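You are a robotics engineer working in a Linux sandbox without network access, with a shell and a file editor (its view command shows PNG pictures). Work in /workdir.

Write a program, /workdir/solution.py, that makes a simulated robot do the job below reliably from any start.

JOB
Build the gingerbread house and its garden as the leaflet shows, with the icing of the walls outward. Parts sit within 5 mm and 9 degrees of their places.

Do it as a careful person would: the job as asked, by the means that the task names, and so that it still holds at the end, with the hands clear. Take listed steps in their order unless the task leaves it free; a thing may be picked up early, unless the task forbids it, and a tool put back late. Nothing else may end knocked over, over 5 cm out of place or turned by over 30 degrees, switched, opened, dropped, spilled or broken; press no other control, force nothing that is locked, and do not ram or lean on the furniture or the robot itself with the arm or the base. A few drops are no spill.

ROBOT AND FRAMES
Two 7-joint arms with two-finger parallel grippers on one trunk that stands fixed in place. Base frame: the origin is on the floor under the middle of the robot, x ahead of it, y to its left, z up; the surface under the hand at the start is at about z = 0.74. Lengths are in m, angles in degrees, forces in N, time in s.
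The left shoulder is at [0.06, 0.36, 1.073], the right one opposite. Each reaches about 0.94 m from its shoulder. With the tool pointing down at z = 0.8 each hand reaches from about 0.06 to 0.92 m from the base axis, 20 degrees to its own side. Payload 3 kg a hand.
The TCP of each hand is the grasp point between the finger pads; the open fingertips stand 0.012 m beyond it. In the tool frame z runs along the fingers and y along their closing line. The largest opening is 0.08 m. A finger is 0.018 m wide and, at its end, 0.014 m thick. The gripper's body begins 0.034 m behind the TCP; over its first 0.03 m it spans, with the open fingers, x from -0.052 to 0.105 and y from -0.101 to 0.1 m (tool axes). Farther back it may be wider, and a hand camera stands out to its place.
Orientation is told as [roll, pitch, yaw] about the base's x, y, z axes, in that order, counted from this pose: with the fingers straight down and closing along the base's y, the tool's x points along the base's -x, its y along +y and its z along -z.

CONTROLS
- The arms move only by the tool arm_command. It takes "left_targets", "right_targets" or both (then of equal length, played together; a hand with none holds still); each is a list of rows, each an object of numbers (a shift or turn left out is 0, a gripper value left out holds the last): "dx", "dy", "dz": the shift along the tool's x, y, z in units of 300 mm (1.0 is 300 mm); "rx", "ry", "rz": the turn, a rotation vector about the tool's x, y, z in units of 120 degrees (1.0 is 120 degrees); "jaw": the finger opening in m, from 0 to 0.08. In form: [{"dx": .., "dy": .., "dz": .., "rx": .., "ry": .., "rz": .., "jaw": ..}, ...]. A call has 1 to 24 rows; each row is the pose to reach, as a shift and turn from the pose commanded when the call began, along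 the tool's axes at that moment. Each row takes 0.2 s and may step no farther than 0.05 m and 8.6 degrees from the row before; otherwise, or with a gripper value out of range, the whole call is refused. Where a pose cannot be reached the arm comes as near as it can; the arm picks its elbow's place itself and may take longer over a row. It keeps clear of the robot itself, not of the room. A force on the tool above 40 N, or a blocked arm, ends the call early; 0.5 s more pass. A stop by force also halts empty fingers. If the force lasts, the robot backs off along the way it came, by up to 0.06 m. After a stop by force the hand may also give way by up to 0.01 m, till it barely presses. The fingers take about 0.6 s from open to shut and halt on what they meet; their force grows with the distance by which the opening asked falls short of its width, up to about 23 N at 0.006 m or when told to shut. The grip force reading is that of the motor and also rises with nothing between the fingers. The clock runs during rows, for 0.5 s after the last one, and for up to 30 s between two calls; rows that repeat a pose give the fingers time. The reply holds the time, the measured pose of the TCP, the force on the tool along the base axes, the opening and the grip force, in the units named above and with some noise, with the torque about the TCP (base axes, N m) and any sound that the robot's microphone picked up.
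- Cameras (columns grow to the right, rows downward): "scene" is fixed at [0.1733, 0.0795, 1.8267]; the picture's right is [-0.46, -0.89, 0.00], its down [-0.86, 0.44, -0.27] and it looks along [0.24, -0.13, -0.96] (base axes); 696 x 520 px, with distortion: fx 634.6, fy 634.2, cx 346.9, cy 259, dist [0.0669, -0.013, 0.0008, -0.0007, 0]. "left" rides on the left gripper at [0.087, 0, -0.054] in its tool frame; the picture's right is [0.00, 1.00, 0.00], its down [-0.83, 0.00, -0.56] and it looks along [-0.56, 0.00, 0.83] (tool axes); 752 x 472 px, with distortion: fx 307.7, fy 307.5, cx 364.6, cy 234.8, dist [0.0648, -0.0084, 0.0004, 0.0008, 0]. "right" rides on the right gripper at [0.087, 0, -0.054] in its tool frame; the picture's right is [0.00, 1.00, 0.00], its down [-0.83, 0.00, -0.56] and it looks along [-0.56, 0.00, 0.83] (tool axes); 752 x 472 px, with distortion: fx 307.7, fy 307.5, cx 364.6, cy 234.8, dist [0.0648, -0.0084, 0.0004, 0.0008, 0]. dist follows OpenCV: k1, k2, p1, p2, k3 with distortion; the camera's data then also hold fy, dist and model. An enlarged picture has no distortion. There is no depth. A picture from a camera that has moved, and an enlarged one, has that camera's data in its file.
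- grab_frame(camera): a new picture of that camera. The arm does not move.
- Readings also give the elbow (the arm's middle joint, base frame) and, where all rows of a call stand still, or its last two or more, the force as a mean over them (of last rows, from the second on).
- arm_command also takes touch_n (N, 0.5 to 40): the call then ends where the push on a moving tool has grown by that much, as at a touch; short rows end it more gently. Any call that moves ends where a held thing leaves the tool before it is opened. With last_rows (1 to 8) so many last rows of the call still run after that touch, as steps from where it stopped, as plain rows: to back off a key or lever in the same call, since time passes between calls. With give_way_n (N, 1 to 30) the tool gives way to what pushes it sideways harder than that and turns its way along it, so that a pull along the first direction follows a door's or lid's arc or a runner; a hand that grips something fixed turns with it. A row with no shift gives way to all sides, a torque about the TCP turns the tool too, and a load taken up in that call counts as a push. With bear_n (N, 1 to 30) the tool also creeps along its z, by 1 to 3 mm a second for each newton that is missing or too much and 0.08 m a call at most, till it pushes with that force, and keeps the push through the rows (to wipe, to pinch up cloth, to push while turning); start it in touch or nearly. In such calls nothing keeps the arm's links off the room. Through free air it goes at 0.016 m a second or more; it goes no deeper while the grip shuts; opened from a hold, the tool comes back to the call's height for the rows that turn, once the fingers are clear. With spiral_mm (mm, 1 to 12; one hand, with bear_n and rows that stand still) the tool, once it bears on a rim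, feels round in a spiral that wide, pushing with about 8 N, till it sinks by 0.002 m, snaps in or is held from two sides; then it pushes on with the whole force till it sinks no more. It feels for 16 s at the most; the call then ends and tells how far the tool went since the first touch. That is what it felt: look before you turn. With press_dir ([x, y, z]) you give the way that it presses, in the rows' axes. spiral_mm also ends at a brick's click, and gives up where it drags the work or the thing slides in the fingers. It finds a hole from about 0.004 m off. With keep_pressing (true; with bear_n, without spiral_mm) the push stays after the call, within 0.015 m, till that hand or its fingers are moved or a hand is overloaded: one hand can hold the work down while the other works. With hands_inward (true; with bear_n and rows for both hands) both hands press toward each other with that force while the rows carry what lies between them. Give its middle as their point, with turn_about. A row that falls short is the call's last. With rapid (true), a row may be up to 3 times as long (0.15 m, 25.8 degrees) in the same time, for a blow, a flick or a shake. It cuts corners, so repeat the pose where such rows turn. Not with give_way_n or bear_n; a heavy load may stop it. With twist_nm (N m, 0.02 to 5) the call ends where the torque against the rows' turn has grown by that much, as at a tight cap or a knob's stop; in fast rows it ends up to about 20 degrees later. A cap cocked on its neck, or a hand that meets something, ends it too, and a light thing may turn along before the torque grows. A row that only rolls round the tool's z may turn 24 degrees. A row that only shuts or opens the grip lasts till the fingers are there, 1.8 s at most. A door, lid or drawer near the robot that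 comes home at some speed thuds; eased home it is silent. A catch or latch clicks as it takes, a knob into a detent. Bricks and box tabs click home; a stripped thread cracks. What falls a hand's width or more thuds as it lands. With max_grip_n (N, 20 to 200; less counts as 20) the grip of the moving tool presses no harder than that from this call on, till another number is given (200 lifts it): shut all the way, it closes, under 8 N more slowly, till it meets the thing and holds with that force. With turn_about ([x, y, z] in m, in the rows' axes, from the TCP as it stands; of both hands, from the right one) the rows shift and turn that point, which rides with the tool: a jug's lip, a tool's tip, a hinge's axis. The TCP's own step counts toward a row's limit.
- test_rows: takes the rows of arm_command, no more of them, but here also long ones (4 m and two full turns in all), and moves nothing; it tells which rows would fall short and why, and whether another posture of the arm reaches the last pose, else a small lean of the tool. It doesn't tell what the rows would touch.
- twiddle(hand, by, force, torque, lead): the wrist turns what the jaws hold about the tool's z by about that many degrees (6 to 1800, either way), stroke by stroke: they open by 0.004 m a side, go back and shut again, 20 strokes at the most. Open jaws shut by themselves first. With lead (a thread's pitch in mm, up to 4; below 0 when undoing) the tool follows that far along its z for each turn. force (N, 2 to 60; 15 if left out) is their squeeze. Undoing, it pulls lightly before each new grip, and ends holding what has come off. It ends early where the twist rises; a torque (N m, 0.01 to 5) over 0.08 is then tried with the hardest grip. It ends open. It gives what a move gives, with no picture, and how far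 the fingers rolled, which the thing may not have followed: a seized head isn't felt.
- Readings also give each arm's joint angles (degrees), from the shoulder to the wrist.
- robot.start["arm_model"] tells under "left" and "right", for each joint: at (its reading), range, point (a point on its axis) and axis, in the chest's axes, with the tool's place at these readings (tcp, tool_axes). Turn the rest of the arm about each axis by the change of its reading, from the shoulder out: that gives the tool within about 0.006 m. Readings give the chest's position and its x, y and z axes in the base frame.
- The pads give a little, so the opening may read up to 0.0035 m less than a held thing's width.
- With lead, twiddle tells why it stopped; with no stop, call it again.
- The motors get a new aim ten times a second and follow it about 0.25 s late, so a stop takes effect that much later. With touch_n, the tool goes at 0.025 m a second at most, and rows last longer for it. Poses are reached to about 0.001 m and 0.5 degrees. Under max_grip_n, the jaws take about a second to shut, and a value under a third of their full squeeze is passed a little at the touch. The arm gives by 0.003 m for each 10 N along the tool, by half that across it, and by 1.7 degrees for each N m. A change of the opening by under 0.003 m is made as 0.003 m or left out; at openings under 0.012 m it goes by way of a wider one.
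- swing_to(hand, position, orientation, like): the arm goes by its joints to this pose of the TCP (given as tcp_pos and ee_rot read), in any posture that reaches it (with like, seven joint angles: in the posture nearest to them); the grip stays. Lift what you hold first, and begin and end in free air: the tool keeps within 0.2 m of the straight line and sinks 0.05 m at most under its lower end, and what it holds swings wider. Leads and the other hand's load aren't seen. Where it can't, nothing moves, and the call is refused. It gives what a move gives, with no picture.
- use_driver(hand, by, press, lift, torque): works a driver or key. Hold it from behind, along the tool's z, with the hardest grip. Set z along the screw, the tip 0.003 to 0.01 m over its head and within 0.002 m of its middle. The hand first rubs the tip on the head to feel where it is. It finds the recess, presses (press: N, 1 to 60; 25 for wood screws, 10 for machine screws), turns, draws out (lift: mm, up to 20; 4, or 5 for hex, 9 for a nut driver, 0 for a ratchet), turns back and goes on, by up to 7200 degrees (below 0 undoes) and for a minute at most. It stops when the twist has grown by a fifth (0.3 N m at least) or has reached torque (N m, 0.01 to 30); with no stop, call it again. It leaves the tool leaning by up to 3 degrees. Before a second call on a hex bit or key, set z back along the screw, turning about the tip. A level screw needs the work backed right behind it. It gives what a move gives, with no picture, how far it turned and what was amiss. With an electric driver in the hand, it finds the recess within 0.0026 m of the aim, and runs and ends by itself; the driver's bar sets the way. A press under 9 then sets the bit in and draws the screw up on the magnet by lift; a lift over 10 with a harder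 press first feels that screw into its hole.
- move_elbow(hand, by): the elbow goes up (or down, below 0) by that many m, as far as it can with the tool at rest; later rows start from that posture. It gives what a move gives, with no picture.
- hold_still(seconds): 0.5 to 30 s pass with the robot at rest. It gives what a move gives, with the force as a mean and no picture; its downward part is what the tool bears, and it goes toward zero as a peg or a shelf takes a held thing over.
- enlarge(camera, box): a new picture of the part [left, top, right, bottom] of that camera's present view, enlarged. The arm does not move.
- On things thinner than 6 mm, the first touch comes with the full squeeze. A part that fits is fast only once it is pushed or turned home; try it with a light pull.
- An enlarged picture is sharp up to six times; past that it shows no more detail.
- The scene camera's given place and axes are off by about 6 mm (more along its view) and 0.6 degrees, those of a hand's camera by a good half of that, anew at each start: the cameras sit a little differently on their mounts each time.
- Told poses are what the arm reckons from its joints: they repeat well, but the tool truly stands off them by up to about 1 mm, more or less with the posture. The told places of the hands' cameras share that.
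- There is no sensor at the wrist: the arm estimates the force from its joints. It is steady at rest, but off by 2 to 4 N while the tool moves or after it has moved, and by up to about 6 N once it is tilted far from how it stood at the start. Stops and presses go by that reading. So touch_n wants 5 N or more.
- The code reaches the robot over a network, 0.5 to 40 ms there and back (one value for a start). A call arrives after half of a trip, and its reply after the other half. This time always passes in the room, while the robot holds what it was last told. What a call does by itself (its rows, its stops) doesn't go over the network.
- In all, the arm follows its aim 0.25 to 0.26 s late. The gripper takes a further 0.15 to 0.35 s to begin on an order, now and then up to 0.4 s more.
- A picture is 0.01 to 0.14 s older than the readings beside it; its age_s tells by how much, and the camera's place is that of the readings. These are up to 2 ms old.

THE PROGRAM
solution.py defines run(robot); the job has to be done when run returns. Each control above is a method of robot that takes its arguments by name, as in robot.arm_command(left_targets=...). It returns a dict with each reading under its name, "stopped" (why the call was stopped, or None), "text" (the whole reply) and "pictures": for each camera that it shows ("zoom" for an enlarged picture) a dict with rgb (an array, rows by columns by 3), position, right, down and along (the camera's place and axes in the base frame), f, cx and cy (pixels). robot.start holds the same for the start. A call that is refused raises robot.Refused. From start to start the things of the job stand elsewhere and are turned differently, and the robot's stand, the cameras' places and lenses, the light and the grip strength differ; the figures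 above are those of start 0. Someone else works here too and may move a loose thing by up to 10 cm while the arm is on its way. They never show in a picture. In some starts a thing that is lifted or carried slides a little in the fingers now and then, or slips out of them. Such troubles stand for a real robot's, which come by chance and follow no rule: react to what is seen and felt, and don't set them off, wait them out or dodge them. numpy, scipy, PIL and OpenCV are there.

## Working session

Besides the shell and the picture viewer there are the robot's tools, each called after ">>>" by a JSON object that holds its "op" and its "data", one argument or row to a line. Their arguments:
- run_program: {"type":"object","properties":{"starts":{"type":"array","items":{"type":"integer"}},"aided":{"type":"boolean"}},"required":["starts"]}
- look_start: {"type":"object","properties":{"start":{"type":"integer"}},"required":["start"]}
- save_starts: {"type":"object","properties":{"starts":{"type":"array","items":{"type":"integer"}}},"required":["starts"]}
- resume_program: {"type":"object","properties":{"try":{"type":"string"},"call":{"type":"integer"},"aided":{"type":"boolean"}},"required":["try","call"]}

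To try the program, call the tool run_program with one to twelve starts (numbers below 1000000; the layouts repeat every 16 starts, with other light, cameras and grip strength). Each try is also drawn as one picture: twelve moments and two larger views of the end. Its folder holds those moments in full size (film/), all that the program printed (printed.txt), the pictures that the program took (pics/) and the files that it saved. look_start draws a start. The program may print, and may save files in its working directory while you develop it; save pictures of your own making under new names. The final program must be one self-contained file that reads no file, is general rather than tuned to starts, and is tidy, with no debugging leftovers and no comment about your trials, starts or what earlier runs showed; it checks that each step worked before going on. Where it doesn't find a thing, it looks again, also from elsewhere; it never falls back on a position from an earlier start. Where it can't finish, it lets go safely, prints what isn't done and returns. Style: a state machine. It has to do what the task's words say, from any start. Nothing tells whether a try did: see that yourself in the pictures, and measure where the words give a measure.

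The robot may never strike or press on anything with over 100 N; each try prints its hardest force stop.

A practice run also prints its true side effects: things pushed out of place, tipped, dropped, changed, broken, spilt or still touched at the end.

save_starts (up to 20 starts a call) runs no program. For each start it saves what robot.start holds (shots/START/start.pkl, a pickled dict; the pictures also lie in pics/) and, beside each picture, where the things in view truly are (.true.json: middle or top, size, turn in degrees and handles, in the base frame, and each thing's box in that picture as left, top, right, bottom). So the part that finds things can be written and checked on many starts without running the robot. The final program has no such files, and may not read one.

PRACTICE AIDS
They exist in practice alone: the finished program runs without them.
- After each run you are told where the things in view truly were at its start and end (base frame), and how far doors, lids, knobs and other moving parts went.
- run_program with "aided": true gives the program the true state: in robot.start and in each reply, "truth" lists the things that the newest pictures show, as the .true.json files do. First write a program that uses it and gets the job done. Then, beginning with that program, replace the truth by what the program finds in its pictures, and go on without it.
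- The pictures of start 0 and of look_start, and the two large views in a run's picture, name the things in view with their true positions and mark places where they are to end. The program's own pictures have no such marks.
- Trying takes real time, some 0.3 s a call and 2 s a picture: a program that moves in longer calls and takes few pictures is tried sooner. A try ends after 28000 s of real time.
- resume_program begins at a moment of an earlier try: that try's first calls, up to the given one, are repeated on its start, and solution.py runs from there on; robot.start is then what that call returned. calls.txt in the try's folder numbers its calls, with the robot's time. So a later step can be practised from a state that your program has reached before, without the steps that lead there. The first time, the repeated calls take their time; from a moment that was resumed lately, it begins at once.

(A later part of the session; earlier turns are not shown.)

>>> {"op": "run_program", "data": {
  "starts": [44,45,46,47,48,49,50,51,52,54,56,59],
  "aided": true
}}

```text
start 44: the program ran to its end; ended at 6716 s after 2305 calls; force stops 0; side effects: house lolly broken; picture: runs/044_start44/film.png
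truly, at the start (base frame, m): iced house base middle [0.615, -0.01, 0.75], turned -85.0 degrees; back gable middle [0.687, 0.32, 0.798], turned -91.0 degrees; front gable middle [0.631, 0.237, 0.798], turned -91.0 degrees; side wall middle [0.577, 0.332, 0.781], turned -91.0 degrees; side wall middle [0.576, 0.226, 0.781], turned -91.0 degrees; lower tree half middle [0.522, 0.333, 0.783], turned -91.0 degrees; gingerbread fence middle [0.467, 0.333, 0.767], turned -91.0 degrees; lower tree half middle [0.521, 0.227, 0.783], turned -91.0 degrees; gingerbread fence middle [0.466, 0.227, 0.767], turned -91.0 degrees; upper tree half middle [0.686, 0.208, 0.782], turned -91.0 degrees; roof panel middle [0.648, -0.351, 0.769], turned 4.0 degrees; candy cane middle [0.529, -0.248, 0.782], turned -90.0 degrees; upper tree half middle [0.632, 0.349, 0.782], turned -91.0 degrees; roof panel middle [0.747, -0.378, 0.767], turned 5.0 degrees; candy cane middle [0.529, -0.384, 0.782], turned -90.0 degrees; sugar stick middle [0.577, -0.315, 0.765], turned -90.0 degrees
truly, at the end (base frame, m): iced house base middle [0.615, -0.01, 0.75], turned -85.0 degrees; back gable middle [0.69, -0.004, 0.8], turned 95.0 degrees; front gable middle [0.599, -0.012, 0.8], turned -85.0 degrees; side wall middle [0.641, 0.034, 0.783], turned -176.0 degrees; lower tree half middle [0.667, -0.114, 0.785], turned -85.0 degrees; gingerbread fence middle [0.517, 0.08, 0.769], turned -85.0 degrees; lower tree half middle [0.649, 0.1, 0.785], turned 95.0 degrees; gingerbread fence middle [0.532, -0.115, 0.769], turned -86.0 degrees; upper tree half middle [0.666, -0.114, 0.798], turned -175.0 degrees; roof panel middle [0.641, 0.029, 0.844], turned 95.0 degrees; candy cane middle [0.555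, 0.061, 0.784], turned 101.0 degrees; upper tree half middle [0.648, 0.099, 0.798], turned 5.0 degrees; roof panel middle [0.646, -0.045, 0.844], turned -85.0 degrees; candy cane middle [0.569, -0.09, 0.784], turned -84.0 degrees; sugar stick middle [0.649, -0.008, 0.861], turned -175.0 degrees; red gumdrop middle [0.56, 0.007, 0.764], turned -96.0 degrees

start 45: the program ran to its end; ended at 4724 s after 1435 calls; force stops 1, the hardest at 40 N; side effects: none; picture: runs/044_start45/film.png
truly, at the start (base frame, m): iced house base middle [0.565, 0.08, 0.75], turned -90.0 degrees; back gable middle [0.647, 0.416, 0.798], turned -96.0 degrees; front gable middle [0.584, 0.338, 0.798], turned -96.0 degrees; side wall middle [0.539, 0.438, 0.781], turned -96.0 degrees; side wall middle [0.528, 0.333, 0.781], turned -96.0 degrees; lower tree half middle [0.484, 0.444, 0.783], turned -96.0 degrees; gingerbread fence middle [0.43, 0.449, 0.767], turned -96.0 degrees; lower tree half middle [0.474, 0.338, 0.783], turned -96.0 degrees; gingerbread fence middle [0.419, 0.344, 0.767], turned -96.0 degrees; upper tree half middle [0.636, 0.304, 0.782], turned -96.0 degrees; roof panel middle [0.597, -0.147, 0.769], turned 90.0 degrees; candy cane middle [0.459, -0.154, 0.782], turned -92.0 degrees; upper tree half middle [0.596, 0.449, 0.782], turned -96.0 degrees; roof panel middle [0.614, -0.295, 0.769], turned 0.0 degrees; candy cane middle [0.455, -0.29, 0.782], turned -91.0 degrees; sugar stick middle [0.505, -0.222, 0.765], turned -92.0 degrees
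truly, at the end (base frame, m): iced house base middle [0.565, 0.08, 0.75], turned -90.0 degrees; back gable middle [0.641, 0.08, 0.8], turned 89.0 degrees; front gable middle [0.549, 0.081, 0.8], turned -90.0 degrees; side wall middle [0.595, 0.123, 0.783], turned 180.0 degrees; lower tree half middle [0.609, -0.028, 0.785], turned 90.0 degrees; gingerbread fence middle [0.475, 0.179, 0.769], turned -90.0 degrees; lower tree half middle [0.609, 0.188, 0.785], turned 89.0 degrees; gingerbread fence middle [0.475, -0.018, 0.769], turned -90.0 degrees; upper tree half middle [0.732, 0.43, 0.744], turned 11.0 degrees; roof panel middle [0.594, 0.117, 0.844], turned 90.0 degrees; candy cane middle [0.513, 0.156, 0.784], turned 90.0 degrees; upper tree half middle [0.609, -0.028, 0.798], turned 0.0 degrees; roof panel middle [0.595, 0.044, 0.844], turned 90.0 degrees; candy cane middle [0.513, 0.005, 0.784], turned -89.0 degrees; sugar stick middle [0.596, 0.08, 0.861], turned 0.0 degrees; red gumdrop middle [0.514, 0.101, 0.764], turned -52.0 degrees

start 46: the simulator could not run this start; take another

start 47: the program ran to its end; ended at 5637 s after 1820 calls; force stops 0; side effects: none; picture: runs/044_start47/film.png
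truly, at the start (base frame, m): iced house base middle [0.533, 0.035, 0.75], turned -95.0 degrees; back gable middle [0.599, 0.363, 0.798], turned -92.0 degrees; front gable middle [0.541, 0.281, 0.798], turned -92.0 degrees; side wall middle [0.489, 0.377, 0.781], turned -92.0 degrees; side wall middle [0.486, 0.271, 0.781], turned -92.0 degrees; lower tree half middle [0.434, 0.379, 0.783], turned -92.0 degrees; gingerbread fence middle [0.379, 0.381, 0.767], turned -92.0 degrees; lower tree half middle [0.431, 0.273, 0.783], turned -92.0 degrees; gingerbread fence middle [0.376, 0.275, 0.767], turned -92.0 degrees; upper tree half middle [0.596, 0.251, 0.782], turned -92.0 degrees; roof panel middle [0.571, -0.234, 0.769], turned -95.0 degrees; candy cane middle [0.434, -0.207, 0.782], turned -95.0 degrees; upper tree half middle [0.545, 0.393, 0.782], turned -92.0 degrees; roof panel middle [0.561, -0.338, 0.769], turned -95.0 degrees; candy cane middle [0.422, -0.343, 0.782], turned -95.0 degrees; sugar stick middle [0.476, -0.278, 0.765], turned -95.0 degrees
truly, at the end (base frame, m): iced house base middle [0.533, 0.035, 0.75], turned -95.0 degrees; back gable middle [0.608, 0.029, 0.8], turned 85.0 degrees; front gable middle [0.517, 0.036, 0.8], turned -95.0 degrees; lower tree half middle [0.568, -0.076, 0.785], turned 85.0 degrees; gingerbread fence middle [0.436, -0.056, 0.769], turned -95.0 degrees; lower tree half middle [0.585, 0.139, 0.785], turned -95.0 degrees; gingerbread fence middle [0.451, 0.14, 0.769], turned 85.0 degrees; upper tree half middle [0.627, -0.15, 0.746], turned 126.0 degrees; roof panel middle [0.565, 0.069, 0.844], turned -95.0 degrees; candy cane middle [0.475, -0.036, 0.784], turned -94.0 degrees; upper tree half middle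 [0.568, -0.077, 0.798], turned -5.0 degrees; roof panel middle [0.559, -0.004, 0.844], turned -95.0 degrees; candy cane middle [0.487, 0.115, 0.784], turned 85.0 degrees; sugar stick middle [0.564, 0.032, 0.861], turned 175.0 degrees; red gumdrop middle [0.442, 0.022, 0.764], turned -11.0 degrees; green gumdrop middle [0.479, 0.019, 0.764], turned -133.0 degrees

start 48: the simulator could not run this start; take another

start 49: the program ran to its end; ended at 5857 s after 1814 calls; force stops 1, the hardest at 40 N; side effects: none; picture: runs/044_start49/film.png
truly, at the start (base frame, m): iced house base middle [0.439, 0.036, 0.75], turned -96.0 degrees; back gable middle [0.555, 0.367, 0.798], turned -90.0 degrees; front gable middle [0.5, 0.283, 0.798], turned -90.0 degrees; side wall middle [0.445, 0.378, 0.781], turned -90.0 degrees; side wall middle [0.445, 0.272, 0.781], turned -90.0 degrees; lower tree half middle [0.39, 0.378, 0.783], turned -90.0 degrees; gingerbread fence middle [0.335, 0.378, 0.767], turned -90.0 degrees; lower tree half middle [0.39, 0.272, 0.783], turned -90.0 degrees; gingerbread fence middle [0.335, 0.272, 0.767], turned -90.0 degrees; upper tree half middle [0.555, 0.255, 0.782], turned -90.0 degrees; roof panel middle [0.52, -0.216, 0.769], turned -110.0 degrees; candy cane middle [0.37, -0.204, 0.782], turned -92.0 degrees; upper tree half middle [0.5, 0.395, 0.782], turned -90.0 degrees; roof panel middle [0.505, -0.327, 0.769], turned -92.0 degrees; candy cane middle [0.367, -0.34, 0.782], turned -91.0 degrees; sugar stick middle [0.417, -0.272, 0.765], turned -92.0 degrees
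truly, at the end (base frame, m): iced house base middle [0.439, 0.035, 0.75], turned -96.0 degrees; back gable middle [0.518, 0.027, 0.8], turned 84.0 degrees; front gable middle [0.42, 0.037, 0.8], turned -96.0 degrees; side wall middle [0.473, 0.066, 0.793], turned 176.0 degrees; lower tree half middle [0.471, -0.077, 0.785], turned -96.0 degrees; gingerbread fence middle [0.339, -0.055, 0.778], turned -96.0 degrees; lower tree half middle [0.494, 0.138, 0.785], turned -97.0 degrees; gingerbread fence middle [0.36, 0.142, 0.769], turned 85.0 degrees; upper tree half middle [0.494, 0.138, 0.798], turned -7.0 degrees; roof panel middle [0.472, 0.069, 0.844], turned 84.0 degrees; candy cane middle [0.379, -0.035, 0.784], turned -95.0 degrees; upper tree half middle [0.472, -0.077, 0.798], turned 174.0 degrees; roof panel middle [0.465, -0.004, 0.844], turned -96.0 degrees; candy cane middle [0.396, 0.116, 0.784], turned 84.0 degrees; sugar stick middle [0.417, -0.272, 0.765], turned -92.0 degrees; red gumdrop middle [0.348, 0.024, 0.764], turned -134.0 degrees

start 50: the program ran to its end; ended at 5293 s after 1627 calls; force stops 1, the hardest at 40 N; side effects: house lolly broken; picture: runs/044_start50/film.png
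truly, at the start (base frame, m): iced house base middle [0.565, -0.07, 0.75], turned -90.0 degrees; back gable middle [0.667, 0.257, 0.798], turned -92.0 degrees; front gable middle [0.609, 0.175, 0.798], turned -92.0 degrees; side wall middle [0.557, 0.271, 0.781], turned -92.0 degrees; side wall middle [0.554, 0.165, 0.781], turned -92.0 degrees; lower tree half middle [0.502, 0.273, 0.783], turned -92.0 degrees; gingerbread fence middle [0.447, 0.275, 0.767], turned -92.0 degrees; lower tree half middle [0.499, 0.167, 0.783], turned -92.0 degrees; gingerbread fence middle [0.444, 0.169, 0.767], turned -92.0 degrees; upper tree half middle [0.663, 0.145, 0.782], turned -92.0 degrees; roof panel middle [0.61, -0.321, 0.769], turned -91.0 degrees; candy cane middle [0.472, -0.303, 0.782], turned -91.0 degrees; upper tree half middle [0.613, 0.287, 0.782], turned -92.0 degrees; roof panel middle [0.607, -0.425, 0.769], turned -91.0 degrees; candy cane middle [0.469, -0.439, 0.782], turned -91.0 degrees; sugar stick middle [0.519, -0.37, 0.765], turned -91.0 degrees
truly, at the end (base frame, m): iced house base middle [0.565, -0.07, 0.75], turned -90.0 degrees; back gable middle [0.641, -0.07, 0.8], turned 90.0 degrees; front gable middle [0.549, -0.07, 0.8], turned -90.0 degrees; side wall middle [0.594, -0.029, 0.783], turned 180.0 degrees; side wall middle [0.594, -0.112, 0.783], turned 0.0 degrees; lower tree half middle [0.609, 0.038, 0.785], turned 92.0 degrees; gingerbread fence middle [0.491, 0.103, 0.78], turned -92.0 degrees; lower tree half middle [0.609, -0.178, 0.785], turned -90.0 degrees; gingerbread fence middle [0.475, -0.168, 0.769], turned -90.0 degrees; upper tree half middle [0.608, -0.178, 0.798], turned -180.0 degrees; roof panel middle [0.595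, -0.107, 0.844], turned -90.0 degrees; candy cane middle [0.513, 0.005, 0.784], turned 89.0 degrees; upper tree half middle [0.609, 0.037, 0.798], turned 9.0 degrees; roof panel middle [0.595, -0.033, 0.844], turned 90.0 degrees; candy cane middle [0.513, -0.145, 0.784], turned -89.0 degrees; sugar stick middle [0.595, -0.07, 0.861], turned -180.0 degrees

start 51: the program ran to its end; ended at 4707 s after 1509 calls; force stops 0; side effects: none; picture: runs/044_start51/film.png
truly, at the start (base frame, m): iced house base middle [0.483, -0.002, 0.75], turned -90.0 degrees; back gable middle [0.555, 0.317, 0.798], turned -90.0 degrees; front gable middle [0.5, 0.233, 0.798], turned -90.0 degrees; side wall middle [0.445, 0.328, 0.781], turned -90.0 degrees; side wall middle [0.445, 0.222, 0.781], turned -90.0 degrees; lower tree half middle [0.39, 0.328, 0.783], turned -90.0 degrees; gingerbread fence middle [0.335, 0.328, 0.767], turned -90.0 degrees; lower tree half middle [0.39, 0.222, 0.783], turned -90.0 degrees; gingerbread fence middle [0.335, 0.222, 0.767], turned -90.0 degrees; upper tree half middle [0.555, 0.205, 0.782], turned -90.0 degrees; roof panel middle [0.529, -0.273, 0.769], turned -92.0 degrees; candy cane middle [0.392, -0.255, 0.782], turned -92.0 degrees; upper tree half middle [0.5, 0.345, 0.782], turned -90.0 degrees; roof panel middle [0.565, -0.396, 0.769], turned -95.0 degrees; candy cane middle [0.388, -0.39, 0.782], turned -91.0 degrees; sugar stick middle [0.438, -0.322, 0.765], turned -92.0 degrees
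truly, at the end (base frame, m): iced house base middle [0.483, -0.002, 0.75], turned -89.0 degrees; back gable middle [0.558, -0.001, 0.8], turned 91.0 degrees; front gable middle [0.466, -0.002, 0.8], turned -89.0 degrees; side wall middle [0.512, 0.04, 0.783], turned -180.0 degrees; side wall middle [0.513, -0.043, 0.783], turned 0.0 degrees; lower tree half middle [0.526, 0.106, 0.785], turned 91.0 degrees; gingerbread fence middle [0.391, 0.095, 0.769], turned -89.0 degrees; lower tree half middle [0.528, -0.109, 0.785], turned -89.0 degrees; gingerbread fence middle [0.393, -0.1, 0.769], turned -89.0 degrees; upper tree half middle [0.527, -0.109, 0.798], turned -179.0 degrees; roof panel middle [0.513, -0.038, 0.844], turned -89.0 degrees; candy cane middle [0.43, 0.073, 0.784], turned 89.0 degrees; upper tree half middle [0.525, 0.106, 0.798], turned 1.0 degrees; roof panel middle [0.511, 0.035, 0.844], turned -89.0 degrees; candy cane middle [0.43, -0.078, 0.784], turned -93.0 degrees; sugar stick middle [0.513, -0.001, 0.861], turned 1.0 degrees

start 52: the program ran to its end; ended at 6642 s after 2187 calls; force stops 0; side effects: none; picture: runs/044_start52/film.png
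truly, at the start (base frame, m): iced house base middle [0.487, 0.037, 0.75], turned -94.0 degrees; back gable middle [0.555, 0.367, 0.798], turned -90.0 degrees; front gable middle [0.5, 0.283, 0.798], turned -90.0 degrees; side wall middle [0.445, 0.378, 0.781], turned -90.0 degrees; side wall middle [0.445, 0.272, 0.781], turned -90.0 degrees; lower tree half middle [0.39, 0.378, 0.783], turned -90.0 degrees; gingerbread fence middle [0.335, 0.378, 0.767], turned -90.0 degrees; lower tree half middle [0.39, 0.272, 0.783], turned -90.0 degrees; gingerbread fence middle [0.335, 0.272, 0.767], turned -90.0 degrees; upper tree half middle [0.555, 0.255, 0.782], turned -90.0 degrees; roof panel middle [0.517, -0.213, 0.769], turned -90.0 degrees; candy cane middle [0.379, -0.198, 0.782], turned -90.0 degrees; upper tree half middle [0.5, 0.395, 0.782], turned -90.0 degrees; roof panel middle [0.581, -0.334, 0.769], turned 12.0 degrees; candy cane middle [0.379, -0.334, 0.782], turned -90.0 degrees; sugar stick middle [0.427, -0.265, 0.765], turned -90.0 degrees
truly, at the end (base frame, m): iced house base middle [0.487, 0.041, 0.75], turned -95.0 degrees; back gable middle [0.569, 0.034, 0.8], turned 85.0 degrees; front gable middle [0.471, 0.042, 0.8], turned -94.0 degrees; side wall middle [0.519, 0.08, 0.783], turned 175.0 degrees; lower tree half middle [0.539, 0.144, 0.785], turned -94.0 degrees; gingerbread fence middle [0.404, 0.146, 0.769], turned 85.0 degrees; roof panel middle [0.514, 0.002, 0.844], turned -94.0 degrees; upper tree half middle [0.539, 0.144, 0.798], turned -5.0 degrees; roof panel middle [0.519, 0.075, 0.844], turned 85.0 degrees; candy cane middle [0.441, 0.12, 0.784], turned 84.0 degrees; sugar stick middle [0.52, 0.063, 0.857], turned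 164.0 degrees; red gumdrop middle [0.396, 0.027, 0.764], turned -43.0 degrees; green gumdrop middle [0.433, 0.024, 0.764], turned -120.0 degrees; red gumdrop middle [0.436, 0.065, 0.764], turned 47.0 degrees; green gumdrop middle [0.399, 0.069, 0.764], turned 114.0 degrees; lollipop middle [0.459, 0.161, 0.783], turned -95.0 degrees

start 54: the program ran to its end; ended at 3740 s after 1163 calls; force stops 0; side effects: none; picture: runs/044_start54/film.png
truly, at the start (base frame, m): iced house base middle [0.584, -0.016, 0.75], turned -91.0 degrees; back gable middle [0.654, 0.319, 0.798], turned -88.0 degrees; front gable middle [0.602, 0.233, 0.798], turned -88.0 degrees; side wall middle [0.544, 0.326, 0.781], turned -88.0 degrees; side wall middle [0.548, 0.22, 0.781], turned -88.0 degrees; lower tree half middle [0.489, 0.324, 0.783], turned -88.0 degrees; gingerbread fence middle [0.434, 0.322, 0.767], turned -88.0 degrees; lower tree half middle [0.493, 0.218, 0.783], turned -88.0 degrees; gingerbread fence middle [0.438, 0.216, 0.767], turned -88.0 degrees; upper tree half middle [0.658, 0.207, 0.782], turned -88.0 degrees; roof panel middle [0.616, -0.272, 0.769], turned -89.0 degrees; candy cane middle [0.477, -0.259, 0.782], turned -89.0 degrees; upper tree half middle [0.598, 0.345, 0.782], turned -88.0 degrees; roof panel middle [0.663, -0.387, 0.769], turned 150.0 degrees; candy cane middle [0.479, -0.395, 0.782], turned -89.0 degrees; sugar stick middle [0.526, -0.325, 0.765], turned -89.0 degrees
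truly, at the end (base frame, m): iced house base middle [0.584, -0.016, 0.75], turned -91.0 degrees; back gable middle [0.66, -0.017, 0.8], turned 89.0 degrees; front gable middle [0.568, -0.016, 0.8], turned -91.0 degrees; side wall middle [0.614, 0.024, 0.783], turned 179.0 degrees; side wall middle [0.613, -0.059, 0.783], turned -1.0 degrees; lower tree half middle [0.63, 0.091, 0.785], turned -91.0 degrees; gingerbread fence middle [0.496, 0.083, 0.769], turned -92.0 degrees; lower tree half middle [0.627, -0.125, 0.785], turned -90.0 degrees; gingerbread fence middle [0.492, -0.113, 0.769], turned -91.0 degrees; upper tree half middle [0.628, -0.124, 0.798], turned -2.0 degrees; roof panel middle [0.615, 0.02, 0.844], turned -91.0 degrees; candy cane middle [0.533, 0.06, 0.784], turned 90.0 degrees; upper tree half middle [0.63, 0.092, 0.798], turned 179.0 degrees; roof panel middle [0.613, -0.053, 0.844], turned -91.0 degrees; candy cane middle [0.531, -0.091, 0.784], turned -91.0 degrees; sugar stick middle [0.615, -0.017, 0.861], turned 179.0 degrees

start 56: the simulator could not run this start; take another

start 59: the program ran to its end; ended at 5845 s after 1815 calls; force stops 0; side effects: house lolly broken; picture: runs/044_start59/film.png
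truly, at the start (base frame, m): iced house base middle [0.567, -0.053, 0.75], turned 91.0 degrees; back gable middle [0.655, 0.267, 0.798], turned -90.0 degrees; front gable middle [0.6, 0.183, 0.798], turned -90.0 degrees; side wall middle [0.545, 0.278, 0.781], turned -90.0 degrees; side wall middle [0.545, 0.172, 0.781], turned -90.0 degrees; lower tree half middle [0.49, 0.278, 0.783], turned -90.0 degrees; gingerbread fence middle [0.435, 0.278, 0.767], turned -90.0 degrees; lower tree half middle [0.49, 0.172, 0.783], turned -90.0 degrees; gingerbread fence middle [0.435, 0.172, 0.767], turned -90.0 degrees; upper tree half middle [0.655, 0.155, 0.782], turned -90.0 degrees; roof panel middle [0.625, -0.291, 0.769], turned 144.0 degrees; candy cane middle [0.476, -0.306, 0.782], turned -92.0 degrees; upper tree half middle [0.6, 0.295, 0.782], turned -90.0 degrees; roof panel middle [0.611, -0.428, 0.769], turned -91.0 degrees; candy cane middle [0.473, -0.442, 0.782], turned -91.0 degrees; sugar stick middle [0.522, -0.374, 0.765], turned -91.0 degrees
truly, at the end (base frame, m): iced house base middle [0.566, -0.053, 0.75], turned 91.0 degrees; back gable middle [0.491, -0.054, 0.8], turned -89.0 degrees; front gable middle [0.583, -0.053, 0.8], turned 91.0 degrees; side wall middle [0.538, -0.096, 0.783], turned 0.0 degrees; side wall middle [0.536, -0.011, 0.783], turned -179.0 degrees; lower tree half middle [0.525, -0.161, 0.785], turned -89.0 degrees; gingerbread fence middle [0.659, -0.149, 0.769], turned -89.0 degrees; lower tree half middle [0.521, 0.054, 0.785], turned -89.0 degrees; gingerbread fence middle [0.655, 0.047, 0.769], turned 92.0 degrees; upper tree half middle [0.526, -0.162, 0.798], turned -179.0 degrees; roof panel middle [0.537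, -0.017, 0.844], turned 91.0 degrees; candy cane middle [0.621, -0.128, 0.784], turned -84.0 degrees; upper tree half middle [0.522, 0.054, 0.798], turned 1.0 degrees; roof panel middle [0.538, -0.09, 0.844], turned -89.0 degrees; candy cane middle [0.618, 0.024, 0.784], turned 88.0 degrees; sugar stick middle [0.534, -0.054, 0.861], turned 1.0 degrees
```

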